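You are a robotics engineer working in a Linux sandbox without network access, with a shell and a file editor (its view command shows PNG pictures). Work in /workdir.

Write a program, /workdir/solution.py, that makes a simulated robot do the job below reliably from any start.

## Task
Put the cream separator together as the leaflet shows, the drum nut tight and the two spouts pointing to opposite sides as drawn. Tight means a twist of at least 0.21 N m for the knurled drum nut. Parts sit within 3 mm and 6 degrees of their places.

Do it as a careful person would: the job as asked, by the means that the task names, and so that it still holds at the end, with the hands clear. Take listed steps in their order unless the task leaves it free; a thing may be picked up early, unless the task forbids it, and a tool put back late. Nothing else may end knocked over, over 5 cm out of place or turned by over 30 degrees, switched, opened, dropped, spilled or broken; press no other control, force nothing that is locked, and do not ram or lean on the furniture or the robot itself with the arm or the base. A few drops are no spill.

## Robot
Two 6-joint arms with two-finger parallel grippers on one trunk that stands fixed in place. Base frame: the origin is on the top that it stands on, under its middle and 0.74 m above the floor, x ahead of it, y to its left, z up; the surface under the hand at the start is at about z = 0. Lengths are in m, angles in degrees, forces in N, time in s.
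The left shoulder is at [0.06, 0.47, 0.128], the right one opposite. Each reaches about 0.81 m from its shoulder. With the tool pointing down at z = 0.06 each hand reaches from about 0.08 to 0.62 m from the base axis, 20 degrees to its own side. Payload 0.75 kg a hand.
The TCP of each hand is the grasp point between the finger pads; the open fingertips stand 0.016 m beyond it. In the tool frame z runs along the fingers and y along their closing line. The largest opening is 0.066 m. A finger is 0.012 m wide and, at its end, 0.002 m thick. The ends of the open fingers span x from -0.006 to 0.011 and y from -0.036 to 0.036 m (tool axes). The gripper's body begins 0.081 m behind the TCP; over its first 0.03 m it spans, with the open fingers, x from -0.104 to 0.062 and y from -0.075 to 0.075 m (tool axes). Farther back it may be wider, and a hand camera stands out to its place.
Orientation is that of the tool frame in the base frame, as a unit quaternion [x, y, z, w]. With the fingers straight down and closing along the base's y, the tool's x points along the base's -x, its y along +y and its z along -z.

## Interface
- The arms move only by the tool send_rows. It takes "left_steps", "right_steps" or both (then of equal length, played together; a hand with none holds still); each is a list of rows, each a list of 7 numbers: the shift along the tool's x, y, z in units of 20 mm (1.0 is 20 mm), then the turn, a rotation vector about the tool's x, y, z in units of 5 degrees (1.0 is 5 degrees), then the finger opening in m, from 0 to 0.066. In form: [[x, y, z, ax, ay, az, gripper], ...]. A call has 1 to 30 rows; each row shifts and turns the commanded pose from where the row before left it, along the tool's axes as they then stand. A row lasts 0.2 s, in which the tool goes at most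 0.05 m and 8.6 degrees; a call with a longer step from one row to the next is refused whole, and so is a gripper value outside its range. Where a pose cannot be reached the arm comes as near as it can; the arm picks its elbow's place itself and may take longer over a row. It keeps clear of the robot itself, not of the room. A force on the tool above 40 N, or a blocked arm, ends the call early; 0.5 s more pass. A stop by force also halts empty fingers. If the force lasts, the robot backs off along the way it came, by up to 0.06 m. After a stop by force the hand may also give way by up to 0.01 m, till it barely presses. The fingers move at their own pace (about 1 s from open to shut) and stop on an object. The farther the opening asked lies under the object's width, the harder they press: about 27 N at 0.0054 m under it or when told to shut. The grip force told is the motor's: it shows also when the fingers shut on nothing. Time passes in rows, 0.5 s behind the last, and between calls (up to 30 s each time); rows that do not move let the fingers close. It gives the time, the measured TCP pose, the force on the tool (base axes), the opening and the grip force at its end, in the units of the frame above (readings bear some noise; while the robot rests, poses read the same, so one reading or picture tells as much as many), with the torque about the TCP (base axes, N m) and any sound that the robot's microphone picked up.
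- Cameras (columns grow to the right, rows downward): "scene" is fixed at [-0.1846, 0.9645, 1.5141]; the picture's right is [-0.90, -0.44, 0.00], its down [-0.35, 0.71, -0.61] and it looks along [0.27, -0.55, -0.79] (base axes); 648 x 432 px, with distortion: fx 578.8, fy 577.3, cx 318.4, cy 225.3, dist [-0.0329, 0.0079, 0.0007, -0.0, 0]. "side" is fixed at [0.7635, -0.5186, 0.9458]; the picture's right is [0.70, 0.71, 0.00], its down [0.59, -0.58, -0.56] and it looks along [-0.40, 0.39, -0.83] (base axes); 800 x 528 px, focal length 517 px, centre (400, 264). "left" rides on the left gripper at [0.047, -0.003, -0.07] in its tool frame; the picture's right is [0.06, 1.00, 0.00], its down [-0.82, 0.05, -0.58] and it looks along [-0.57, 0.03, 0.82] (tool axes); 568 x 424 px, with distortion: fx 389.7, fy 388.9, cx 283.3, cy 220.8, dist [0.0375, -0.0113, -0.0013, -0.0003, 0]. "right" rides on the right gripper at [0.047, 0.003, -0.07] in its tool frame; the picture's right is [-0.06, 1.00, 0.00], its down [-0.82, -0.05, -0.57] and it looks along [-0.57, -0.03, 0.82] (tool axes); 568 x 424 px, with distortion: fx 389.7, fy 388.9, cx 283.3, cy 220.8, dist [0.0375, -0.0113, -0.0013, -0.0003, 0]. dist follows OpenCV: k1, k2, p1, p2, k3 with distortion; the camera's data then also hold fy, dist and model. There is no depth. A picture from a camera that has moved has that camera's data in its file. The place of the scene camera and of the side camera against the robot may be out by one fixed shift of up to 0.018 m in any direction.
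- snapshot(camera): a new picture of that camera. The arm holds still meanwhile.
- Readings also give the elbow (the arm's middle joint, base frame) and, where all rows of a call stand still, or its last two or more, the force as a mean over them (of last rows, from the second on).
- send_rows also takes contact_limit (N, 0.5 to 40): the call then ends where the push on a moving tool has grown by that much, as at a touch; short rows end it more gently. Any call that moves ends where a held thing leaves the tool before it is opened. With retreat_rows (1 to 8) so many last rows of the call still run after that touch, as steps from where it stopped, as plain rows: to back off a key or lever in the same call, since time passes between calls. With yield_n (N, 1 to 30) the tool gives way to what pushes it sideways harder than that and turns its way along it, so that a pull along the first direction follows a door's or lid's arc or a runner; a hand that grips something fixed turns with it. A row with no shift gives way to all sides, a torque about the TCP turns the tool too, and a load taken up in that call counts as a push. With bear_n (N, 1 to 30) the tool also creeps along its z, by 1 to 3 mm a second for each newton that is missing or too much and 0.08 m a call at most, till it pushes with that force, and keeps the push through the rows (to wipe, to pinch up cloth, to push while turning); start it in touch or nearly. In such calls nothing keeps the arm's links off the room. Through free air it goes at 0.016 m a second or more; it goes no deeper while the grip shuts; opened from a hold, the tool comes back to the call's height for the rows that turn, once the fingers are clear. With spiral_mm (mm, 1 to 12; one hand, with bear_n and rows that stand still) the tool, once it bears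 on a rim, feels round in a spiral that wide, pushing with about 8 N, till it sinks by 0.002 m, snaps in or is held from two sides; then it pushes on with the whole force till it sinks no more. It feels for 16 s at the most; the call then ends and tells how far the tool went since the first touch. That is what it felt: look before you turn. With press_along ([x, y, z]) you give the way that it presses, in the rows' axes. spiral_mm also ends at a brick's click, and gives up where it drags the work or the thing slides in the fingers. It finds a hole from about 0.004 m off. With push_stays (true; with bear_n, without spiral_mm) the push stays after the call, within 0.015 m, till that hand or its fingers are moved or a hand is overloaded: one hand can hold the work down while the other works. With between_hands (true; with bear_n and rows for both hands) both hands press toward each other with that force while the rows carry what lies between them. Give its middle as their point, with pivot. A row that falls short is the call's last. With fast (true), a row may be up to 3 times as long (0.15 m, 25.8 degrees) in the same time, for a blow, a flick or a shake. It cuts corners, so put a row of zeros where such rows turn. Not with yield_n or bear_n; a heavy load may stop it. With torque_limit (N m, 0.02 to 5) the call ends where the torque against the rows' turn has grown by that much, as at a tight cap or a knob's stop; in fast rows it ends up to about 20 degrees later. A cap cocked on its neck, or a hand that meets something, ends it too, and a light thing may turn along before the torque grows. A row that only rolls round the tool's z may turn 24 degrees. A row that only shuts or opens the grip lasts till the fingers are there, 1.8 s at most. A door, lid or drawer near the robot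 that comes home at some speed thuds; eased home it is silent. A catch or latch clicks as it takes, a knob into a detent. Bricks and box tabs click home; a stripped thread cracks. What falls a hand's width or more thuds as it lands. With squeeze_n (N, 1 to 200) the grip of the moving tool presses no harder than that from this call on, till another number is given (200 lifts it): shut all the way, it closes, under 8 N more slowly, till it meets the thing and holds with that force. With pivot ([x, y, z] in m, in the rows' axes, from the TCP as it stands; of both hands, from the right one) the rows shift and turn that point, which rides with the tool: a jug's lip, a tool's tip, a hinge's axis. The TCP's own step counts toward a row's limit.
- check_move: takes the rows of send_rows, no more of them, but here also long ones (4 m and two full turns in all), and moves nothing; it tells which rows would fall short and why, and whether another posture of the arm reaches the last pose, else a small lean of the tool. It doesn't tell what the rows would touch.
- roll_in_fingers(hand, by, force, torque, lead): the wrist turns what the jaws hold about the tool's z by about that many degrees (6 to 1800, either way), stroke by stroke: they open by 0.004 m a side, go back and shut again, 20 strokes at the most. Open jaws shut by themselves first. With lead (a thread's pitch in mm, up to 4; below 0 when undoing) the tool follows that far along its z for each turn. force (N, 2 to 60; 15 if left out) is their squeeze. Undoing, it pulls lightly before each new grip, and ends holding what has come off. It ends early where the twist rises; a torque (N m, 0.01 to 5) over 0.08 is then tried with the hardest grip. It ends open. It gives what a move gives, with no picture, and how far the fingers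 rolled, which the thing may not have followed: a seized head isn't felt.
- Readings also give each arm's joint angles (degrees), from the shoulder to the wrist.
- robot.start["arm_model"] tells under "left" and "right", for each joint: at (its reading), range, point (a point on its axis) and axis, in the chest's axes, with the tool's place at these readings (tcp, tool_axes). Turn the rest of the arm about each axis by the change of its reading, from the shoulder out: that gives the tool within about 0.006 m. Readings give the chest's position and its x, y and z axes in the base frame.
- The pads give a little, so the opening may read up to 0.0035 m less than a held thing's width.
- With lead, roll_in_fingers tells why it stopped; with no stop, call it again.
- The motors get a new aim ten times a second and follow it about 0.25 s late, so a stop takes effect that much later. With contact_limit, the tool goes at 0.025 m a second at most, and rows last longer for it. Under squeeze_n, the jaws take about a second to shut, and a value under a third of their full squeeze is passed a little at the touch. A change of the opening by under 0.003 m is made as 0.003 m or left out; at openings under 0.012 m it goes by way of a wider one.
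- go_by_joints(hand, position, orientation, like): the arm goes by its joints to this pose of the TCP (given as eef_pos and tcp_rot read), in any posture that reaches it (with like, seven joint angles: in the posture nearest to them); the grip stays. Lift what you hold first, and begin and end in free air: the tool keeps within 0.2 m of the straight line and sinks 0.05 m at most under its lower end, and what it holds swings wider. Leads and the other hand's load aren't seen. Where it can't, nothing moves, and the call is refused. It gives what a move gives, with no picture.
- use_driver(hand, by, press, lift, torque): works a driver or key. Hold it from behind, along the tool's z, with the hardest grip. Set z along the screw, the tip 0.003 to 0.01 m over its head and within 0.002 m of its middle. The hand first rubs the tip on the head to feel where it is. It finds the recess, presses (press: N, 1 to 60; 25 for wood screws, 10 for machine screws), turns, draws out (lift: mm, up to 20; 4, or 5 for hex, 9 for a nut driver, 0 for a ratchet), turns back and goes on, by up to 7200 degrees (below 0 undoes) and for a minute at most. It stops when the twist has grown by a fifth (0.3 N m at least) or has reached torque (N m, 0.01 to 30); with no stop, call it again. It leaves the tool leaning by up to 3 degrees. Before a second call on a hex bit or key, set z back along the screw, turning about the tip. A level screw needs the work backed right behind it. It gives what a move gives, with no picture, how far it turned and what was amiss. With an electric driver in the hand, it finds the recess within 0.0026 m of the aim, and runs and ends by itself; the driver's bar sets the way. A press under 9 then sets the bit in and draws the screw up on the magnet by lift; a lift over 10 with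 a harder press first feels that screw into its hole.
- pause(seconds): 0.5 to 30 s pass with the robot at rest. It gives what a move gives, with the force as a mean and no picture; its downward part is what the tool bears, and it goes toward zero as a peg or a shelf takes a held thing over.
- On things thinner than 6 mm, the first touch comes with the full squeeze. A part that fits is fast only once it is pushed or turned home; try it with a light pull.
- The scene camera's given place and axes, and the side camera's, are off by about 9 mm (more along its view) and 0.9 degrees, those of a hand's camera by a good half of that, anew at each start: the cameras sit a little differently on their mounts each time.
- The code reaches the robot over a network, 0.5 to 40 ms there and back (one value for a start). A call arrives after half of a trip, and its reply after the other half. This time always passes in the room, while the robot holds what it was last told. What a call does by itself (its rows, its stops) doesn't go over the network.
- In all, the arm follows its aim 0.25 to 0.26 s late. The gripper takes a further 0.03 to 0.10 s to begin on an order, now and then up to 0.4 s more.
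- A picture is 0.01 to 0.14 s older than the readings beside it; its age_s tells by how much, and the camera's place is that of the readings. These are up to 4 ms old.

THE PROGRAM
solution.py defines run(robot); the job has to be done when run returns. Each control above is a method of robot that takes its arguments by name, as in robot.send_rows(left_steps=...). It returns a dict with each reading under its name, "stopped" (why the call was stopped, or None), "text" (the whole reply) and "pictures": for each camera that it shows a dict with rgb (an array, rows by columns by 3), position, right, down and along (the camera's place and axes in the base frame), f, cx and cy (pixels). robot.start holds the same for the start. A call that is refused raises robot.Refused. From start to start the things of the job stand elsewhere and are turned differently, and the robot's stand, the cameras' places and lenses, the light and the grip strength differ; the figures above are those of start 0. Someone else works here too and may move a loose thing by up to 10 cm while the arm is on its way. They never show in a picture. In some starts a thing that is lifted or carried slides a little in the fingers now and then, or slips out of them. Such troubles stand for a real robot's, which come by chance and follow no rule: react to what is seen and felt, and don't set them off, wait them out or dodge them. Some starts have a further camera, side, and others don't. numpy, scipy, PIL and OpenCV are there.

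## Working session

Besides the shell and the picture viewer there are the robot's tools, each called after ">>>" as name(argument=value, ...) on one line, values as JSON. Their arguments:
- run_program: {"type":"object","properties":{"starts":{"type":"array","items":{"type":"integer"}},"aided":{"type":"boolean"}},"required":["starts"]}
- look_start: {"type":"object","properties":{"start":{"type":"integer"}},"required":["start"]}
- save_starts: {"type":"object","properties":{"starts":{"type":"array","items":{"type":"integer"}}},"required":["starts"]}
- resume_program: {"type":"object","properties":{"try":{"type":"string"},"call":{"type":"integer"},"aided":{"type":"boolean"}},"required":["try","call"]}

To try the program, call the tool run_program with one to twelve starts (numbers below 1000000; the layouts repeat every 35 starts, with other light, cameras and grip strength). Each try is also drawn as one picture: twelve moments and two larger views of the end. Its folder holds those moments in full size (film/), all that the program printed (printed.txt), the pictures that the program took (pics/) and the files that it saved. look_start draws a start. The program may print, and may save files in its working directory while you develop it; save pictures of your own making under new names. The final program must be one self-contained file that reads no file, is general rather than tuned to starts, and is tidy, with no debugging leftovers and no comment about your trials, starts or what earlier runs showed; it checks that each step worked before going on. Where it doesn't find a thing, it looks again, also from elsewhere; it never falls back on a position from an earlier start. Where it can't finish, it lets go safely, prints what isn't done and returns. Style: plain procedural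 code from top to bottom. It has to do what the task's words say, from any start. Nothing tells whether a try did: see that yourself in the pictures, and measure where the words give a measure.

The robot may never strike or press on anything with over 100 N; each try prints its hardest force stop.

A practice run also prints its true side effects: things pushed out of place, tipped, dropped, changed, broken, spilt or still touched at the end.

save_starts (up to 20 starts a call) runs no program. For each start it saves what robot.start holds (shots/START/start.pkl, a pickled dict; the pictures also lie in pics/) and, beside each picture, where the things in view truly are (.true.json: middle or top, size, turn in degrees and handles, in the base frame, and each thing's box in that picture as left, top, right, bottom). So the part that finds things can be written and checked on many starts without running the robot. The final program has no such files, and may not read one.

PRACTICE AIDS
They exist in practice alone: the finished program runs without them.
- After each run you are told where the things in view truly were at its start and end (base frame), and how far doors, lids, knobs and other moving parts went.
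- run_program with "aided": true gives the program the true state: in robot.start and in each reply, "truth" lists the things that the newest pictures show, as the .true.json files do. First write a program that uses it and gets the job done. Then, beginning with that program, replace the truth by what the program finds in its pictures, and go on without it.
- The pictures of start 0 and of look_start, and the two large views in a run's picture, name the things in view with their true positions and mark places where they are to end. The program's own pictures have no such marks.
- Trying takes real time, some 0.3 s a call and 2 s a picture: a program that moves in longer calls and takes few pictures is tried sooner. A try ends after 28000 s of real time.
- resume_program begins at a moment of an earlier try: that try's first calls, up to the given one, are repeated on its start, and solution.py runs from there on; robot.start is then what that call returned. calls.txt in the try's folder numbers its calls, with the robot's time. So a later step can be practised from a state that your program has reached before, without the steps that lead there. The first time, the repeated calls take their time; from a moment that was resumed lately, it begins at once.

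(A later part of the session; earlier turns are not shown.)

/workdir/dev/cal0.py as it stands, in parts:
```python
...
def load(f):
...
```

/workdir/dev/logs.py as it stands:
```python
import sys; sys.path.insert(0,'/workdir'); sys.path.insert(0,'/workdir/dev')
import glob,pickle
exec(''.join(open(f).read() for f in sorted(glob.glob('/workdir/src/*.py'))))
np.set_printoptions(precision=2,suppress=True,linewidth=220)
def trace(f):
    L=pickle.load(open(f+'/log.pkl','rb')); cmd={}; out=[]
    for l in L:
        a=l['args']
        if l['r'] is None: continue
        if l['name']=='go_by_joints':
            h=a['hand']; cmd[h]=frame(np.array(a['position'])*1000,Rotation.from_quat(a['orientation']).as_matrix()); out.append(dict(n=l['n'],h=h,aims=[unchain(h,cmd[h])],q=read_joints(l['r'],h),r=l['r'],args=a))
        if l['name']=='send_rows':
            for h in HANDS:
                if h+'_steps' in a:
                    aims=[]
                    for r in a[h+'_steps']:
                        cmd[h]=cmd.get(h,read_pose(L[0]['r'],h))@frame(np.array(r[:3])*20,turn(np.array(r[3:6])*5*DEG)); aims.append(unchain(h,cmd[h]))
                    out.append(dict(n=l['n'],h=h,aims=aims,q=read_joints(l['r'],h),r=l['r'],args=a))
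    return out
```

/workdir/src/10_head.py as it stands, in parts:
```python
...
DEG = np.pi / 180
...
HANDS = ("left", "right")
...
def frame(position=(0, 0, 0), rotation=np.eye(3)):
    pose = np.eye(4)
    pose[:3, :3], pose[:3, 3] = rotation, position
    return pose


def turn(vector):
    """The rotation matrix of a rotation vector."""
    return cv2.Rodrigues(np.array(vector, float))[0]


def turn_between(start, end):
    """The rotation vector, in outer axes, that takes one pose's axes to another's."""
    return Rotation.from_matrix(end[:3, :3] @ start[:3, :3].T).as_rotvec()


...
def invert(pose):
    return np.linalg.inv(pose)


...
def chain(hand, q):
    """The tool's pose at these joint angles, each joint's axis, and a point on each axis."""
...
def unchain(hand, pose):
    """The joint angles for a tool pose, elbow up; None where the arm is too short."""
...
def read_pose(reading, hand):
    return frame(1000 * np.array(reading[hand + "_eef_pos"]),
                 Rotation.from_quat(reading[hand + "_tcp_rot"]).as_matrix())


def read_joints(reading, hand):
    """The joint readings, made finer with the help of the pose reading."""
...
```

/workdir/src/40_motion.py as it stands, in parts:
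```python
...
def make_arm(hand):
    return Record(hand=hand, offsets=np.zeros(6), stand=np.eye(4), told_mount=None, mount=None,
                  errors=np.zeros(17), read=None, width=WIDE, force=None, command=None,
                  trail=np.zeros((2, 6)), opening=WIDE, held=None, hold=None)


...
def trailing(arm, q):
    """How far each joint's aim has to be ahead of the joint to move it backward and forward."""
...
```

```bash
cd /workdir; python3 - <<'EOF'
import sys; sys.path.insert(0,'/workdir/dev')
from logs import *
T=[t for t in trace('runs/009_start1') if t['h']=='right']
for a,b in zip(T,T[1:]):
    c=chain('right',b['aims'][-1])[0]; p=read_pose(b['r'],'right'); A=turn(-b['q'][0]*Z)
    print(b['n'],len(b['aims']),'dq',(b['q']-a['q'])/DEG,'e',(b['aims'][-1]-b['q'])/DEG,A@(p[:3,3]-c[:3,3]),A@turn_between(c,p)/DEG)
print(b['q']/DEG)
EOF
```

```text
3 3 dq [-3.17 -3.16 -1.98 -2.6   2.47 -3.17] e [-0.   -2.26 -0.61 -0.33 -0.05 -0.19] [  3.16   1.11 -21.37] [ 0.4   2.77 -0.18]
4 8 dq [ 3.93  1.67  3.49  3.24 -3.75  3.81] e [ 0.07  0.07 -0.09  0.43 -0.31 -0.  ] [-1.55 -2.   -0.27] [-0.38  0.32 -0.11]
5 1 dq [-0.01  0.01  0.06  0.06 -0.04 -0.01] e [ 0.08  0.06 -0.15  0.37 -0.27  0.  ] [-1.59 -1.86 -0.67] [-0.38  0.32 -0.11]
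6 1 dq [-0.    0.06  0.01 -0.   -0.04 -0.  ] e [ 0.08  0.   -0.16  0.37 -0.23  0.01] [-1.36 -1.88 -1.17] [-0.38  0.32 -0.11]
7 1 dq [0.   0.02 0.03 0.   0.   0.01] e [ 0.08 -0.01 -0.19  0.37 -0.23 -0.01] [-1.45 -1.83 -1.47] [-0.37  0.33 -0.14]
8 1 dq [ 0.01  0.    0.04  0.   -0.06  0.  ] e [ 0.07 -0.01 -0.22  0.37 -0.17 -0.01] [-1.4  -1.74 -1.67] [-0.37  0.33 -0.14]
9 1 dq [ 0.   -0.03  0.07  0.   -0.02  0.  ] e [ 0.07  0.02 -0.29  0.36 -0.15 -0.01] [-1.62 -1.73 -1.77] [-0.37  0.33 -0.14]
10 1 dq [-0.    0.03 -0.01  0.    0.01 -0.  ] e [ 0.07 -0.01 -0.28  0.36 -0.16 -0.01] [-1.62 -1.73 -1.97] [-0.37  0.33 -0.14]
11 1 dq [0.01 0.02 0.01 0.01 0.02 0.  ] e [ 0.06 -0.03 -0.29  0.35 -0.18 -0.01] [-1.66 -1.59 -2.17] [-0.34  0.44 -0.14]
12 1 dq [ 0.    0.02  0.01 -0.   -0.01 -0.  ] e [ 0.06 -0.05 -0.3   0.35 -0.18 -0.01] [-1.66 -1.59 -2.37] [-0.34  0.44 -0.14]
16 1 dq [ 0.09  0.08  0.13 -0.04 -0.07  0.09] e [-0.   -0.1  -0.39  0.42 -0.14 -0.08] [-1.84 -1.38 -3.28] [-0.46  0.55 -0.15]
17 1 dq [ 0.01  0.01  0.    0.   -0.01  0.  ] e [ 0.02 -0.08 -0.36  0.45 -0.16 -0.05] [-1.83 -1.62 -2.99] [-0.5   0.52 -0.15]
18 1 dq [0.06 0.   0.01 0.01 0.   0.08] e [-0.01 -0.05 -0.35  0.47 -0.19 -0.1 ] [-1.93 -1.46 -2.7 ] [-0.53  0.49 -0.15]
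19 1 dq [-0.    0.23 -0.02  0.5  -0.02 -0.03] e [ 0.02 -0.25 -0.3  -0.   -0.2  -0.05] [-1.46 -0.13 -4.01] [-0.04  0.67 -0.08]
20 1 dq [-0.05  0.06 -0.   -0.01  0.03 -0.02] e [ 0.1  -0.28 -0.27  0.04 -0.26 -0.  ] [-1.52 -0.91 -4.02] [-0.05  0.75 -0.07]
21 1 dq [ 0.01  0.02  0.01  0.   -0.01  0.  ] e [ 0.12 -0.27 -0.24  0.06 -0.28  0.03] [-1.51 -1.16 -3.83] [-0.08  0.72 -0.07]
22 1 dq [ 0.    0.01 -0.01  0.   -0.01  0.  ] e [ 0.15 -0.25 -0.2   0.09 -0.3   0.05] [-1.41 -1.46 -3.44] [-0.12  0.69 -0.07]
23 1 dq [ 0.03  0.04 -0.03 -0.    0.04  0.01] e [ 0.14 -0.26 -0.14  0.13 -0.36  0.07] [-1.44 -1.57 -3.15] [-0.13  0.77 -0.06]
24 1 dq [ 0.    0.01  0.01 -0.   -0.   -0.  ] e [ 0.17 -0.24 -0.12  0.16 -0.39  0.1 ] [-1.47 -1.91 -2.86] [-0.16  0.73 -0.06]
25 1 dq [ 0.01  0.01  0.    0.   -0.01  0.  ] e [ 0.19 -0.22 -0.09  0.18 -0.41  0.13] [-1.46 -2.16 -2.57] [-0.2   0.7  -0.06]
26 1 dq [ 0.05  0.04  0.01  0.01 -0.13  0.01] e [ 0.18 -0.23 -0.07  0.21 -0.31  0.14] [-1.02 -2.08 -2.48] [-0.27  0.56 -0.07]
27 1 dq [ 0.01  0.02  0.01  0.   -0.01  0.  ] e [ 0.2  -0.22 -0.04  0.23 -0.33  0.17] [-1.01 -2.33 -2.29] [-0.31  0.53 -0.06]
28 1 dq [ 0.14 -0.03  0.06  0.02 -0.1   0.12] e [ 0.09 -0.16 -0.07  0.25 -0.26  0.09] [-0.97 -1.54 -1.9 ] [-0.23  0.47 -0.05]
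29 1 dq [ 0.01  0.02  0.01  0.   -0.01  0.  ] e [ 0.11 -0.15 -0.05  0.27 -0.28  0.11] [-0.95 -1.79 -1.71] [-0.27  0.44 -0.05]
30 1 dq [ 0.06  0.07 -0.01  0.11 -0.16  0.08] e [ 0.08 -0.18 -0.01  0.2  -0.15  0.06] [-0.34 -1.23 -1.62] [-0.2   0.38 -0.04]
31 1 dq [-0.02  0.05  0.04  0.41 -0.02 -0.03] e [ 0.13 -0.2  -0.02 -0.18 -0.16  0.12] [-0.38 -0.4  -1.83] [0.24 0.33 0.02]
32 1 dq [-0.   -0.01  0.05  0.   -0.04 -0.  ] e [ 0.16 -0.17 -0.04 -0.15 -0.15  0.15] [-0.41 -0.74 -1.64] [0.2  0.3  0.02]
33 1 dq [-0.    0.02  0.08 -0.    0.01 -0.  ] e [ 0.19 -0.16 -0.09 -0.12 -0.19  0.18] [-0.81 -1.09 -1.95] [0.16 0.27 0.02]
34 1 dq [ 0.02 -0.    0.17 -0.01  0.01  0.  ] e [ 0.2  -0.12 -0.23 -0.08 -0.23  0.21] [-1.46 -1.29 -2.56] [0.08 0.49 0.02]
35 1 dq [-0.    0.03  0.01 -0.    0.02 -0.  ] e [ 0.24 -0.12 -0.21 -0.05 -0.27  0.24] [-1.63 -1.66 -2.47] [0.04 0.46 0.02]
36 1 dq [ 0.39  0.03  0.58 -0.01 -0.6   0.33] e [ 0.14  0.15 -0.49  0.25  0.02  0.21] [-1.98 -1.95 -1.78] [-0.29  0.26  0.05]
37 1 dq [ 0.34  0.43  0.11  0.42 -0.14  0.33] e [ 0.11  0.02 -0.29  0.13 -0.14  0.18] [-1.64 -1.22 -1.79] [-0.18  0.3  -0.01]
38 1 dq [ 0.23  0.26  0.27  0.36 -0.48  0.08] e [ 0.17  0.06 -0.26  0.07  0.03  0.4 ] [-0.98 -1.59 -1.11] [-0.17  0.11  0.17]
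39 1 dq [0.3  0.38 0.1  0.25 0.   0.32] e [ 0.17 -0.02 -0.06  0.12 -0.27  0.38] [-1.19 -1.74 -0.73] [-0.13  0.27  0.15]
40 1 dq [ 0.24  0.07  0.64  0.4  -0.57  0.07] e [ 0.23  0.21 -0.4   0.02  0.    0.61] [-1.78 -1.85 -0.75] [-0.07  0.17  0.34]
41 1 dq [ 0.26  0.45  0.14  0.14 -0.14  0.69] e [ 0.27  0.06 -0.24  0.18 -0.16  0.22] [-1.5  -2.7  -1.08] [-0.24  0.3  -0.06]
42 1 dq [ 0.38  0.49  0.14  0.23 -0.08  0.31] e [ 0.19 -0.13 -0.08  0.25 -0.37  0.21] [-1.52 -2.26 -1.82] [-0.3   0.5   0.01]
43 1 dq [ 0.17  0.14  0.46  0.44 -0.48 -0.03] e [ 0.33  0.03 -0.24  0.1  -0.19  0.54] [-1.69 -2.87 -1.36] [-0.27  0.29  0.21]
44 1 dq [ 0.42  0.54  0.01  0.22 -0.13  0.38] e [ 0.21 -0.21  0.05  0.18 -0.37  0.45] [-0.9  -2.28 -1.61] [-0.22  0.43  0.32]
45 1 dq [ 0.37  0.04  0.54  0.33 -0.57  0.71] e [ 0.14  0.05 -0.19  0.16 -0.1   0.04] [-1.22 -1.63 -0.76] [-0.12  0.23 -0.04]
46 1 dq [ 0.32  0.44  0.05  0.2  -0.01  0.15] e [ 0.12 -0.09  0.06  0.25 -0.39  0.19] [-1.11 -1.71 -0.73] [-0.31  0.34  0.05]
47 1 dq [ 0.4   0.44  0.23  0.19 -0.24  0.27] e [ 0.02 -0.23  0.12  0.36 -0.44  0.23] [-0.97 -1.27 -1.5 ] [-0.4   0.4   0.28]
48 10 dq [-0.97  0.02  0.02 -0.48  0.21 -0.88] e [-0.01 -1.25 -0.89 -0.16  0.35  0.1 ] [ -1.78   0.61 -14.79] [0.2  1.67 0.01]
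49 10 dq [-1.04 -0.07 -0.85 -0.82  1.15 -0.78] e [ 0.03 -2.18 -1.05 -0.34  0.2  -0.12] [ -1.83   0.96 -23.06] [ 0.32  2.97 -0.29]
50 10 dq [-0.95 -0.93 -0.99 -1.23  0.84 -1.04] e [-0.03 -2.25 -1.06 -0.12  0.36 -0.08] [ -0.55   0.57 -23.69] [ 0.12  2.86 -0.1 ]
51 10 dq [-1.15 -1.04 -0.81 -0.68  0.92 -1.31] e [ 0.13 -2.21 -1.25 -0.44  0.43  0.24] [ -0.34   0.46 -24.37] [0.38 2.95 0.07]
52 10 dq [-0.79 -1.06 -1.14 -1.26  1.13 -0.66] e [-0.08 -2.14 -1.1  -0.18  0.3  -0.11] [  0.36   1.26 -23.19] [ 0.24  2.9  -0.1 ]
53 10 dq [-1.25 -0.99 -1.   -0.78  0.88 -1.23] e [ 0.17 -2.16 -1.1  -0.4   0.42  0.12] [  1.48   0.02 -23.24] [ 0.32  2.76 -0.08]
54 10 dq [-0.96 -0.82 -1.3  -1.05  1.42 -0.89] e [ 0.13 -2.33 -0.8  -0.35  0.    0.02] [  2.04   0.23 -23.1 ] [ 0.35  3.08 -0.12]
55 10 dq [-0.98 -1.33 -0.34 -1.    0.34 -1.03] e [ 0.1  -2.01 -1.46 -0.35  0.66  0.05] [  2.29   0.44 -23.96] [0.35 2.66 0.04]
56 1 dq [-0.4  -0.38 -0.26 -0.24  0.36 -0.36] e [ 0.2  -1.93 -1.5  -0.41  0.6   0.11] [  1.98  -0.14 -23.67] [ 0.36  2.79 -0.07]
57 1 dq [-0.06 -0.19 -0.13 -0.6   0.07 -0.12] e [-0.04 -2.04 -1.67 -0.11  0.83 -0.07] [  2.8    0.74 -25.29] [0.11 2.84 0.03]
58 1 dq [-0.41 -0.1  -0.72 -0.07  0.59 -0.48] e [ 0.06 -2.24 -1.24 -0.34  0.54  0.11] [  3.77   0.69 -24.5 ] [0.32 2.92 0.08]
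59 1 dq [-0.22 -0.36 -0.23 -0.43  0.22 -0.32] e [-0.02 -2.19 -1.31 -0.21  0.62  0.13] [  3.91   0.85 -24.41] [0.15 2.83 0.21]
60 1 dq [-0.46 -0.26 -0.45 -0.01  0.6  -0.46] e [ 0.14 -2.23 -1.17 -0.5   0.32  0.3 ] [  3.62   0.68 -24.12] [0.3  3.04 0.14]
61 1 dq [-0.18 -0.48 -0.09 -0.51  0.18 -0.3 ] e [ 0.02 -2.05 -1.38 -0.28  0.44  0.3 ] [  3.25   0.87 -23.92] [0.24 2.92 0.31]
62 1 dq [-0.15 -0.2  -0.46 -0.66  0.31 -0.03] e [-0.13 -2.15 -1.23  0.08  0.44  0.03] [  4.2    0.7  -23.52] [-0.08  2.97  0.17]
63 1 dq [-0.49 -0.18 -0.46  0.01  0.41 -0.47] e [ 0.06 -2.27 -1.07 -0.23  0.32  0.2 ] [  4.69   0.35 -23.61] [0.16 3.03 0.13]
64 1 dq [-0.22 -0.52 -0.05 -0.5   0.15 -0.12] e [-0.01 -2.05 -1.32 -0.03  0.47  0.02] [  4.16   0.23 -23.31] [0.04 2.9  0.07]
65 1 dq [-0.34 -0.21 -0.32 -0.06  0.33 -0.39] e [ 0.02 -2.14 -1.3  -0.27  0.44  0.11] [  4.55   0.82 -23.99] [0.25 2.86 0.16]
66 4 dq [ 0.16 -0.06  0.    0.06 -0.21  0.19] e [ 0.26 -1.68 -0.91  0.07  0.25  0.33] [  3.33  -2.23 -18.21] [-0.19  2.25  0.05]
67 4 dq [ 0.5   0.01 -0.01  0.18 -0.22  0.6 ] e [ 0.17 -1.29 -0.49  0.3   0.06  0.12] [  2.55  -2.28 -12.82] [-0.38  1.6  -0.12]
68 4 dq [ 0.5  -0.02  0.4   0.34 -0.37  0.62] e [ 0.06 -0.87 -0.49  0.36  0.03 -0.1 ] [ 1.18 -1.7  -9.62] [-0.3   1.24 -0.25]
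69 4 dq [ 0.31 -0.02  0.28  0.68 -0.29 -0.01] e [ 0.16 -0.45 -0.38  0.07 -0.08  0.31] [-0.1  -1.42 -5.91] [-0.18  0.9   0.08]
70 4 dq [ 0.42  0.14  0.68  0.43 -0.54  0.49] e [ 0.13 -0.19 -0.66  0.04  0.06  0.22] [-1.04 -1.15 -5.5 ] [-0.08  0.75  0.07]
71 4 dq [ 0.18  0.24  0.26  0.47 -0.26  0.19] e [ 0.36 -0.03 -0.51 -0.03 -0.08  0.43] [-1.71 -2.63 -3.59] [-0.11  0.51  0.04]
72 4 dq [ 0.43  0.29  0.47  0.3  -0.6   0.53] e [ 0.33  0.07 -0.59  0.08  0.13  0.3 ] [-1.5  -2.72 -2.97] [-0.23  0.3  -0.13]
73 4 dq [ 0.49  0.55  0.14  0.11 -0.18  0.58] e [ 0.24 -0.08 -0.33  0.36 -0.1   0.12] [-1.19 -3.04 -2.75] [-0.4   0.45 -0.2 ]
74 4 dq [ 0.5   0.24  0.47  0.81 -0.51  0.39] e [ 0.14  0.09 -0.4  -0.04  0.01  0.13] [-1.43 -0.93 -1.82] [ 0.03  0.22 -0.02]
75 4 dq [ 0.4   0.52  0.39  0.2  -0.22  0.34] e [ 0.15 -0.03 -0.38  0.16 -0.17  0.18] [-1.74 -1.64 -2.8 ] [-0.22  0.49 -0.08]
76 1 dq [ 0.02  0.03  0.31  0.2  -0.37  0.03] e [ 0.13 -1.56 -0.69 -0.04  0.2   0.15] [  2.11  -0.83 -16.17] [0.   2.05 0.07]
77 1 dq [-0.01 -0.    0.02  0.1   0.   -0.  ] e [ 0.13 -0.06 -0.71 -0.14  0.2   0.16] [-1.41 -0.57 -4.7 ] [0.12 0.53 0.08]
78 1 dq [ 0.01 -0.    0.1  -0.01 -0.2   0.  ] e [ 0.13 -1.55 -0.81 -0.13  0.4   0.15] [  2.38  -0.52 -16.67] [0.09 1.92 0.08]
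79 1 dq [-0.01  0.01  0.    0.06 -0.01 -0.01] e [ 0.14 -0.07 -0.81 -0.19  0.41  0.16] [-1.01 -0.44 -5.2 ] [0.09 0.42 0.08]
80 1 dq [ 0.01  0.   -0.02 -0.19  0.08  0.05] e [ 0.14 -1.57 -0.8  -0.    0.33  0.12] [  2.24  -1.01 -16.77] [-0.12  1.96 -0.06]
81 1 dq [-0.01  0.17  0.01  0.04  0.09 -0.04] e [ 0.15 -0.24 -0.81 -0.04  0.24  0.16] [-1.19 -1.02 -6.7 ] [0.03 0.67 0.07]
82 2 dq [ 0.05 -1.36  0.02 -0.02 -0.06  0.03] e [ 0.1  -1.88 -0.82 -0.02  0.3   0.13] [  3.21  -0.7  -19.25] [-0.02  2.36  0.03]
83 2 dq [-0.03  1.03  0.08  0.22 -0.04 -0.03] e [ 0.13  0.09 -0.9  -0.24  0.35  0.16] [-1.76 -0.16 -4.6 ] [0.2 0.4 0.1]
84 2 dq [ 0.03 -1.09  0.06 -0.12  0.    0.03] e [ 0.1  -1.82 -0.96 -0.12  0.35  0.13] [  2.81  -0.38 -19.65] [0.09 2.34 0.05]
85 2 dq [-0.01  1.02 -0.02 -0.11  0.02  0.02] e [ 0.11  0.16 -0.94 -0.01  0.33  0.11] [-2.09 -0.78 -4.3 ] [-0.11  0.46 -0.06]
86 2 dq [ 0.12 -0.89  0.    0.19  0.07  0.09] e [-0.   -1.95 -0.95 -0.2   0.26  0.02] [  2.92   0.69 -20.65] [0.15 2.57 0.02]
87 2 dq [ 0.02  1.06  0.03 -0.17  0.03 -0.01] e [-0.03 -0.02 -0.98 -0.03  0.23  0.03] [-2.2  0.3 -6. ] [0.03 0.67 0.07]
[27.58  5.22 81.33 -1.6  77.42 -2.5 ]
```

```bash
cd /workdir; cat > dev/quant.py <<'EOF'
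import sys; sys.path.insert(0,'/workdir/dev')
from logs import *
D=[]
for f in range(3):
  L=pickle.load(open(f'runs/007_start{f}/log.pkl','rb'))
  for h in HANDS:
    arm=make_arm(h)
    for a,b in zip(L[3:],L[4:]):
        if b['kind']!='move': continue
        q0,q1=read_joints(a['r'],h),read_joints(b['r'],h); qc=b['qc'][h]; lo,hi=trailing(arm,q1); dq=q1-q0
        e=q1+np.where(dq>0,hi,lo)-qc; c,ax,pt=chain(h,qc); J=np.vstack([np.cross(ax,c[:3,3]-pt).T,ax.T])
        e=np.where(abs(dq)>.15*DEG,e,0)
        D.append(dict(c=c,qc=qc,e=e,ce=J@e,n=(abs(dq)>.15*DEG).sum(),f=f,h=h))
D=[d for d in D if d['n']>=4]; print(len(D))
CE=np.array([d['ce'] for d in D]); CE=CE-CE.mean(0); E=np.array([d['e'] for d in D]); E-=E.mean(0)
def per(name,x,Ys,qs):
    Yn=Ys/Ys.std(0); out=[]
    P=np.abs(np.exp(2j*np.pi*x[None]/qs[:,None])@Yn)/len(x)
    i,j=np.unravel_index(P.argmax(),P.shape); print(name,'quantum',round(qs[i],5),'col',j,'amp',P.max().round(2))
if __name__=='__main__':
  C=np.array([d['c'] for d in D]); R=Rotation.from_matrix(C[:,:3,:3])
  for k in range(3): per(f'p{k}',C[:,k,3],CE,1/np.arange(.15,4,.0005))
  for i in range(3):
    for j in range(3): per(f'R{i}{j}',C[:,i,j],CE,1/np.arange(20,600,.2))
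  for k in range(4): per(f'q{k}',R.as_quat(canonical=True)[:,k],CE,1/np.arange(20,1100,.2))
  for seq in('xyz','zyx','ZYZ'):
    for k in range(3): per(seq+str(k),R.as_euler(seq,degrees=True)[:,k],CE,1/np.arange(.3,11,.002))
  for k in range(6): per(f'j{k}',np.array([d['qc'][k] for d in D])/DEG,E,1/np.arange(.3,15,.002))
EOF
python3 dev/quant.py
```

```text
698
p0 quantum 0.40875 col 5 amp 0.12
p1 quantum 0.30428 col 1 amp 0.13
p2 quantum 0.3616 col 5 amp 0.11
R00 quantum 0.0026 col 4 amp 0.12
R01 quantum 0.0071 col 0 amp 0.12
R02 quantum 0.00171 col 3 amp 0.11
R10 quantum 0.00217 col 2 amp 0.13
R11 quantum 0.01543 col 2 amp 0.13
R12 quantum 0.00652 col 2 amp 0.13
R20 quantum 0.00464 col 5 amp 0.12
R21 quantum 0.00218 col 3 amp 0.11
R22 quantum 0.01279 col 5 amp 0.1
q0 quantum 0.00092 col 1 amp 0.13
q1 quantum 0.00461 col 1 amp 0.12
q2 quantum 0.00569 col 0 amp 0.12
q3 quantum 0.00245 col 4 amp 0.11
xyz0 quantum 0.15216 col 1 amp 0.11
xyz1 quantum 0.09102 col 4 amp 0.11
xyz2 quantum 0.10219 col 4 amp 0.12
zyx0 quantum 0.20842 col 4 amp 0.11
zyx1 quantum 0.09739 col 5 amp 0.11
zyx2 quantum 0.14784 col 1 amp 0.12
ZYZ0 quantum 0.43253 col 4 amp 0.12
ZYZ1 quantum 0.12267 col 1 amp 0.12
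ZYZ2 quantum 0.14684 col 0 amp 0.12
j0 quantum 0.09116 col 5 amp 0.11
j1 quantum 0.12252 col 4 amp 0.11
j2 quantum 0.06835 col 2 amp 0.13
j3 quantum 0.26205 col 2 amp 0.12
j4 quantum 0.15586 col 3 amp 0.11
j5 quantum 0.40064 col 4 amp 0.12
```

```bash
cd /workdir; python3 - <<'EOF'
import sys; sys.path.insert(0,'/workdir/dev')
from logs import *
for h in HANDS:
  T=[t for t in trace('runs/009_start1') if t['h']==h]
  for a,b in zip(T,T[1:]):
    if 37<=b['n']<=47 or 57<=b['n']<=65 or (h=='left' and 16<=b['n']<=35):
      p0=chain(h,a['q'])[0]; p1=chain(h,b['q'])[0]; R=p0[:3,:3]; d=p1[:3,3]-p0[:3,3]; s=turn_between(p0,p1)/DEG
      print(b['n'],'dq',(b['q']-a['q'])/DEG,'W',d,s,'T',d@R,s@R, *([np.array(b['args'][h+'_steps'][0][:6])*[20,20,20,5,5,5]] if b['n'] in(16,37,57) else []))
EOF
```

```text
16 dq [ 0.02  0.11  0.1   0.03 -0.02  0.  ] W [ 0.09  0.19 -1.18] [0.14 0.12 0.01] T [0.22 0.19 1.17] [-0.04  0.18 -0.  ] [-0.02  0.27  0.35 -0.04  0.03  0.01]
17 dq [ 0.02 -0.    0.03 -0.01 -0.06  0.07] W [ 0.13 -0.01 -0.11] [-0.02 -0.03 -0.05] T [-0.09  0.06  0.12] [ 0.01 -0.04  0.05]
18 dq [ 0.01  0.01 -0.01  0.   -0.01  0.  ] W [ 0.09  0.   -0.  ] [-0.   -0.01  0.  ] T [-0.07  0.05  0.01] [-0.   -0.01 -0.  ]
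19 dq [-0.02  0.06  0.    0.38  0.   -0.  ] W [ 0.84  0.89 -0.3 ] [ 0.33 -0.19 -0.01] T [-0.12  1.2   0.35] [-0.38  0.03  0.07]
20 dq [ 0.    0.02  0.02 -0.   -0.01 -0.  ] W [ 0.   -0.   -0.18] [0.01 0.02 0.  ] T [ 0.02 -0.    0.18] [-0.    0.02  0.  ]
21 dq [ 0.    0.03 -0.02  0.   -0.09  0.  ] W [ 0.36 -0.27 -0.02] [-0.05 -0.06 -0.  ] T [-0.45 -0.01  0.09] [ 0.   -0.08 -0.  ]
22 dq [ 0.02  0.08 -0.04  0.01 -0.02  0.01] W [ 0.38 -0.11 -0.22] [0.02 0.   0.01] T [-0.33  0.12  0.27] [-0.01  0.01 -0.01]
23 dq [ 0.    0.02  0.02 -0.   -0.01 -0.  ] W [ 0.   -0.   -0.18] [0.01 0.02 0.  ] T [ 0.02 -0.    0.18] [-0.    0.02  0.  ]
24 dq [ 0.   -0.01  0.06  0.   -0.16  0.  ] W [ 0.28 -0.18 -0.17] [-0.07 -0.09 -0.  ] T [-0.3   0.    0.21] [ 0.   -0.12 -0.  ]
25 dq [ 0.01  0.02  0.01  0.   -0.02  0.  ] W [ 0.09  0.   -0.18] [0.01 0.01 0.  ] T [-0.04  0.05  0.19] [-0.01  0.02 -0.  ]
26 dq [ 0.01  0.19  0.07 -0.   -0.01  0.03] W [ 0.14 -0.06 -1.54] [ 0.15  0.19 -0.02] T [ 0.08 -0.01  1.54] [-0.01  0.25  0.03]
27 dq [ 0.18  0.08 -0.03 -0.01  0.02  0.16] W [ 0.82  0.75 -0.34] [0.06 0.05 0.03] T [-0.18  1.07  0.4 ] [-0.02  0.08 -0.02]
28 dq [ 0.06  0.01  0.   -0.02 -0.01  0.09] W [ 0.22  0.23 -0.09] [-0.    0.01 -0.02] T [-0.03  0.31  0.1 ] [0.01 0.01 0.02]
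29 dq [ 0.04  0.01  0.01  0.02 -0.    0.01] W [ 0.18  0.26 -0.09] [ 0.03 -0.    0.03] T [0.02 0.32 0.1 ] [-0.03  0.01 -0.02]
30 dq [ 0.05  0.04  0.02 -0.01  0.02  0.08] W [ 0.12  0.25 -0.4 ] [ 0.06  0.07 -0.03] T [0.11 0.26 0.39] [-0.    0.09  0.04]
31 dq [-0.01 -0.03 -0.    0.38 -0.07  0.03] W [0.93 0.82 0.27] [ 0.24 -0.32 -0.05] T [-0.32  1.22 -0.2 ] [-0.36 -0.13  0.1 ]
32 dq [-0.02  0.04  0.28  0.06 -0.23  0.03] W [-0.02  0.12 -1.69] [ 0.1   0.02 -0.06] T [0.33 0.03 1.66] [-0.06  0.08  0.07]
33 dq [ 0.01  0.01  0.04 -0.02 -0.13 -0.  ] W [ 0.21 -0.22 -0.23] [-0.06 -0.05  0.  ] T [-0.27 -0.06  0.27] [ 0.02 -0.07 -0.01]
34 dq [ 0.    0.02  0.02 -0.   -0.01 -0.  ] W [ 0.   -0.   -0.18] [0.01 0.02 0.  ] T [ 0.02 -0.01  0.18] [-0.    0.02  0.  ]
35 dq [-0.    0.    0.08 -0.    0.01 -0.  ] W [-0.25  0.16 -0.45] [ 0.05  0.07 -0.  ] T [ 0.36 -0.03  0.4 ] [-0.    0.09  0.  ]
37 dq [ 0.29  0.29  0.22  0.32 -0.39  0.15] W [ 2.51  1.66 -2.8 ] [ 0.35 -0.1   0.11] T [-0.68  2.69  3.03] [-0.35  0.12 -0.06] [-0.05  2.71  3.52 -0.35  0.3   0.08]
38 dq [ 0.3   0.53  0.13  0.38 -0.05  0.16] W [ 2.32  2.21 -3.93] [0.7  0.25 0.12] T [-0.06  2.96  4.12] [-0.44  0.62 -0.04]
39 dq [ 0.47  0.15  0.44 -0.01 -0.57  0.48] W [ 2.11  1.95 -3.18] [ 0.06  0.01 -0.04] T [-0.18  2.63  3.37] [-0.04  0.05  0.05]
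40 dq [ 0.22  0.43  0.45  0.4  -0.28  0.11] W [ 1.51  2.27 -4.98] [0.7  0.24 0.07] T [0.72 2.45 5.07] [-0.43  0.6   0.02]
41 dq [ 0.21  0.08  0.21  0.32 -0.15  0.67] W [ 1.26  2.04 -1.52] [ 0.43 -0.09 -0.49] T [0.33 2.3  1.64] [-0.34  0.14  0.55]
42 dq [ 0.28  0.4   0.28  0.28 -0.45  0.2 ] W [ 2.37  1.57 -3.78] [0.38 0.02 0.03] T [-0.56  2.39  4.04] [-0.3   0.24  0.02]
43 dq [ 0.3   0.08  0.56  0.41 -0.48  0.13] W [ 1.47  2.9  -3.35] [ 0.44 -0.11  0.09] T [0.87 2.95 3.51] [-0.43  0.18 -0.03]
44 dq [ 0.3   0.69  0.09  0.4  -0.2   0.2 ] W [ 2.8   1.91 -4.61] [0.68 0.25 0.04] T [-0.65  2.79  4.95] [-0.41  0.6   0.05]
45 dq [ 0.33  0.15  0.28  0.27 -0.29  0.28] W [ 1.65  2.42 -2.33] [ 0.33 -0.03 -0.01] T [0.3  2.71 2.57] [-0.28  0.17  0.05]
46 dq [ 0.21  0.56  0.37  0.42 -0.12  0.32] W [ 1.16  2.54 -5.32] [ 0.85  0.43 -0.17] T [1.04 2.23 5.49] [-0.42  0.83  0.28]
47 dq [ 0.38  0.14  0.2   0.23 -0.31  0.51] W [ 1.98  2.42 -1.79] [ 0.27 -0.08 -0.19] T [-0.03  2.93  2.11] [-0.25  0.07  0.22]
57 dq [-0.24 -0.41 -0.16 -0.16  0.12 -0.23] W [-2.09 -0.74  3.32] [-0.45 -0.19 -0.03] T [ 0.69 -2.   -3.39] [ 0.26 -0.41  0.01] [ 0.75 -2.88 -3.42  0.41 -0.23 -0.  ]
58 dq [-0.14 -0.28 -0.29 -0.73  0.39  0.09] W [-3.23 -1.62  3.22] [-0.65  0.35 -0.34] T [ 1.12 -3.38 -3.28] [ 0.78 -0.07  0.2 ]
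59 dq [-0.49 -0.36 -0.27 -0.16  0.29 -0.51] W [-3.31 -1.6   3.55] [-0.4  -0.05 -0.02] T [ 1.12 -3.49 -3.57] [ 0.29 -0.27 -0.01]
60 dq [-0.41 -0.35 -0.35 -0.08  0.39 -0.41] W [-2.89 -0.98  3.85] [-0.31 -0.09 -0.04] T [ 1.05 -2.78 -3.91] [ 0.21 -0.26  0.02]
61 dq [-0.12 -0.39 -0.15 -0.6   0.18 -0.18] W [-2.93 -1.07  3.17] [-0.69  0.18 -0.05] T [ 1.15 -2.83 -3.23] [ 0.67 -0.25 -0.06]
62 dq [-0.52 -0.45 -0.2  -0.06  0.34 -0.63] W [-3.75 -0.91  3.58] [-0.33 -0.06  0.06] T [ 1.8  -3.26 -3.72] [ 0.22 -0.25 -0.08]
63 dq [-0.12 -0.42 -0.19 -0.48  0.25 -0.19] W [-2.83 -0.55  3.44] [-0.6   0.12 -0.04] T [ 1.28 -2.42 -3.56] [ 0.56 -0.25 -0.05]
64 dq [-0.29 -0.17 -0.39 -0.09  0.34 -0.19] W [-1.97 -0.86  3.08] [-0.24 -0.06 -0.14] T [ 0.48 -2.17 -3.03] [ 0.19 -0.17  0.12]
65 dq [-0.3  -0.2  -0.4  -0.49  0.19 -0.27] W [-2.71 -2.12  3.52] [-0.66  0.1  -0.14] T [ 0.27 -3.68 -3.26] [ 0.62 -0.29  0.05]
37 dq [ 0.34  0.43  0.11  0.42 -0.14  0.33] W [-1.59  3.76 -3.87] [ 0.21  0.61 -0.02] T [0.39 3.91 4.02] [-0.46  0.42  0.14] [ 0.73  3.2   3.96 -0.34  0.32  0.11]
38 dq [ 0.23  0.26  0.27  0.36 -0.48  0.08] W [-0.83  3.04 -3.24] [0.29 0.25 0.11] T [-0.06  2.9   3.47] [-0.39  0.07 -0.03]
39 dq [0.3  0.38 0.1  0.25 0.   0.32] W [-1.68  2.7  -3.51] [ 0.01  0.59 -0.04] T [0.87 3.   3.56] [-0.28  0.5   0.12]
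40 dq [ 0.24  0.07  0.64  0.4  -0.57  0.07] W [-2.12  2.48 -3.89] [0.27 0.34 0.11] T [1.41 2.98 3.85] [-0.42  0.17 -0.01]
41 dq [ 0.26  0.45  0.14  0.14 -0.14  0.69] W [-1.03  2.31 -4.22] [-0.03  0.56 -0.44] T [0.62 2.24 4.33] [-0.16  0.47  0.51]
42 dq [ 0.38  0.49  0.14  0.23 -0.08  0.31] W [-1.93  3.19 -4.58] [-0.06  0.64  0.04] T [1.02 3.41 4.72] [-0.26  0.58  0.05]
43 dq [ 0.17  0.14  0.46  0.44 -0.48 -0.03] W [-1.6   2.24 -3.37] [0.3  0.33 0.11] T [0.92 2.49 3.45] [-0.44  0.15 -0.02]
44 dq [ 0.42  0.54  0.01  0.22 -0.13  0.38] W [-1.57  3.73 -4.15] [-0.01  0.53  0.  ] T [0.32 3.68 4.47] [-0.24  0.46  0.08]
45 dq [ 0.37  0.04  0.54  0.33 -0.57  0.71] W [-2.47  3.07 -3.  ] [ 0.33  0.3  -0.42] T [1.19 3.63 3.15] [-0.36  0.06  0.49]
46 dq [ 0.32  0.44  0.05  0.2  -0.01  0.15] W [-1.75  2.68 -3.75] [-0.09  0.54  0.14] T [0.9  2.84 3.93] [-0.2   0.53 -0.06]
47 dq [ 0.4   0.44  0.23  0.19 -0.24  0.27] W [-2.12  3.11 -4.62] [-0.06  0.5   0.09] T [1.12 3.3  4.83] [-0.2   0.48 -0.01]
57 dq [-0.06 -0.19 -0.13 -0.6   0.07 -0.12] W [ 0.87 -2.33  2.29] [-0.46 -0.49  0.02] T [-0.17 -2.59 -2.17] [ 0.62 -0.2  -0.17] [ 0.03 -3.54 -3.87  0.41 -0.26 -0.04]
58 dq [-0.41 -0.1  -0.72 -0.07  0.59 -0.48] W [ 1.38 -3.12  4.69] [-0.09 -0.28  0.01] T [-0.84 -3.72 -4.37] [ 0.2  -0.2  -0.06]
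59 dq [-0.22 -0.36 -0.23 -0.43  0.22 -0.32] W [ 0.52 -3.26  4.04] [-0.32 -0.54  0.04] T [ 0.1  -3.4  -3.97] [ 0.52 -0.31 -0.16]
60 dq [-0.46 -0.26 -0.45 -0.01  0.6  -0.46] W [ 0.22 -3.85  4.17] [-0.09 -0.13 -0.05] T [ 0.6  -3.8  -4.18] [ 0.16 -0.06  0.01]
61 dq [-0.18 -0.48 -0.09 -0.51  0.18 -0.3 ] W [-0.1  -3.5   4.13] [-0.39 -0.58  0.04] T [ 0.7  -3.34 -4.2 ] [ 0.59 -0.31 -0.18]
62 dq [-0.15 -0.2  -0.46 -0.66  0.31 -0.03] W [ 1.13 -3.29  4.24] [-0.45 -0.6  -0.23] T [-0.46 -3.82 -3.91] [ 0.73 -0.27  0.06]
63 dq [-0.49 -0.18 -0.46  0.01  0.41 -0.47] W [ 0.83 -3.71  3.83] [-0.03 -0.22 -0.07] T [ 0.08 -4.05 -3.57] [ 0.16 -0.17  0.05]
64 dq [-0.22 -0.52 -0.05 -0.5   0.15 -0.12] W [-0.25 -3.85  4.21] [-0.32 -0.59 -0.19] T [ 0.92 -3.69 -4.26] [ 0.61 -0.33  0.06]
65 dq [-0.34 -0.21 -0.32 -0.06  0.33 -0.39] W [ 0.22 -2.93  3.25] [-0.09 -0.22 -0.01] T [ 0.33 -3.05 -3.13] [ 0.19 -0.14 -0.03]
```

```bash
cd /workdir; cat > dev/quant.py <<'EOF'
import sys; sys.path.insert(0,'/workdir/dev')
from logs import *
from scipy.ndimage import uniform_filter1d
def build(dec,nmax=1000):
  D=[]
  for f in range(3):
    L=pickle.load(open(f'runs/007_start{f}/log.pkl','rb'))
    for h in HANDS:
      arm=make_arm(h); c=chain(h,L[2]['qc'][h])[0]; S=[]
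      for k,(a,b) in enumerate(zip(L[2:nmax],L[3:])):
        if b['kind']!='move': continue
        n=b['n']
        for i in range(n):
            d=invert(chain(h,a['qc'][h]+(b['qc'][h]-a['qc'][h])*i/n)[0])@chain(h,a['qc'][h]+(b['qc'][h]-a['qc'][h])*(i+1)/n)[0]
            r=np.r_[d[:3,3]/20,Rotation.from_matrix(d[:3,:3]).as_rotvec()/5/DEG].round(dec); c=c@frame(r[:3]*20,turn(r[3:]*5*DEG))
        q0,q1=read_joints(a['r'],h),read_joints(b['r'],h); qc=unchain(h,c)
        if qc is None: continue
        lo,hi=trailing(arm,q1); dq=q1-q0
        e=q1+np.where(dq>0,hi,lo)-qc; _,ax,pt=chain(h,qc); J=np.vstack([np.cross(ax,c[:3,3]-pt).T,ax.T])
        e=np.where(abs(dq)>.15*DEG,e,0)
        if (abs(dq)>.15*DEG).sum()>=4: S.append(dict(c=c,qc=qc,e=e,ce=J@e,f=f,h=h))
      D+=S
  return D
def per(name,x,Ys,qs):
    Yn=(Ys-Ys.mean(0))/Ys.std(0)
    P=np.abs(np.exp(2j*np.pi*x[None]/qs[:,None])@Yn)/len(x)
    i,j=np.unravel_index(P.argmax(),P.shape); return (P.max().round(2),name,round(qs[i],5),j)
if __name__=='__main__':
 for dec,nmax in((9,1000),(3,1000),(2,1000),(9,35)):
  D=build(dec,nmax); CE=np.array([d['ce'] for d in D]); E=np.array([d['e'] for d in D]); print(dec,len(D),CE.std(0)*[1,1,1,57,57,57],uniform_filter1d(CE,15,0).std(0)*[1,1,1,57,57,57])
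  C=np.array([d['c'] for d in D]); R=Rotation.from_matrix(C[:,:3,:3]); o=[]
  for k in range(3): o.append(per(f'p{k}',C[:,k,3],CE,1/np.arange(.15,4,.0005)))
  for i in range(3):
    for j in range(3): o.append(per(f'R{i}{j}',C[:,i,j],CE,1/np.arange(20,600,.2)))
  for k in range(4): o.append(per(f'q{k}',R.as_quat(canonical=True)[:,k],CE,1/np.arange(20,1100,.2)))
  for seq in('xyz','zyx','ZYZ'):
    for k in range(3): o.append(per(seq+str(k),R.as_euler(seq,degrees=True)[:,k],CE,1/np.arange(.3,11,.002)))
  print([(float(a),b,float(c),int(d)) for a,b,c,d in sorted(o)[-5:]])
EOF
python3 dev/quant.py
```

```text
9 704 [0.97 1.08 1.75 0.19 0.29 0.19] [0.47 0.77 1.03 0.06 0.11 0.06]
[(0.13, 'R10', 0.00217, 2), (0.13, 'R11', 0.01543, 2), (0.13, 'R12', 0.00652, 2), (0.13, 'p1', 0.30428, 1), (0.13, 'q0', 0.00092, 1)]
3 704 [0.98 1.05 1.68 0.19 0.29 0.19] [0.49 0.72 0.98 0.06 0.13 0.06]
[(0.12, 'zyx1', 0.1506, 0), (0.13, 'R11', 0.02451, 2), (0.13, 'ZYZ1', 0.11561, 1), (0.13, 'q0', 0.00109, 4), (0.13, 'q2', 0.00131, 5)]
2 704 [1.79 2.52 4.24 0.58 0.62 0.44] [0.77 1.87 2.93 0.44 0.34 0.29]
[(0.13, 'R00', 0.00276, 5), (0.13, 'p0', 0.32216, 1), (0.13, 'p1', 2.85307, 3), (0.13, 'zyx0', 0.09856, 0), (0.15, 'R11', 0.01786, 2)]
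9 120 [0.89 0.78 1.22 0.19 0.22 0.19] [0.23 0.22 0.26 0.06 0.04 0.06]
[(0.28, 'zyx2', 2.39234, 1), (0.29, 'R01', 0.00194, 3), (0.29, 'ZYZ0', 0.25615, 4), (0.3, 'p1', 0.35556, 1), (0.32, 'R00', 0.01497, 4)]
```

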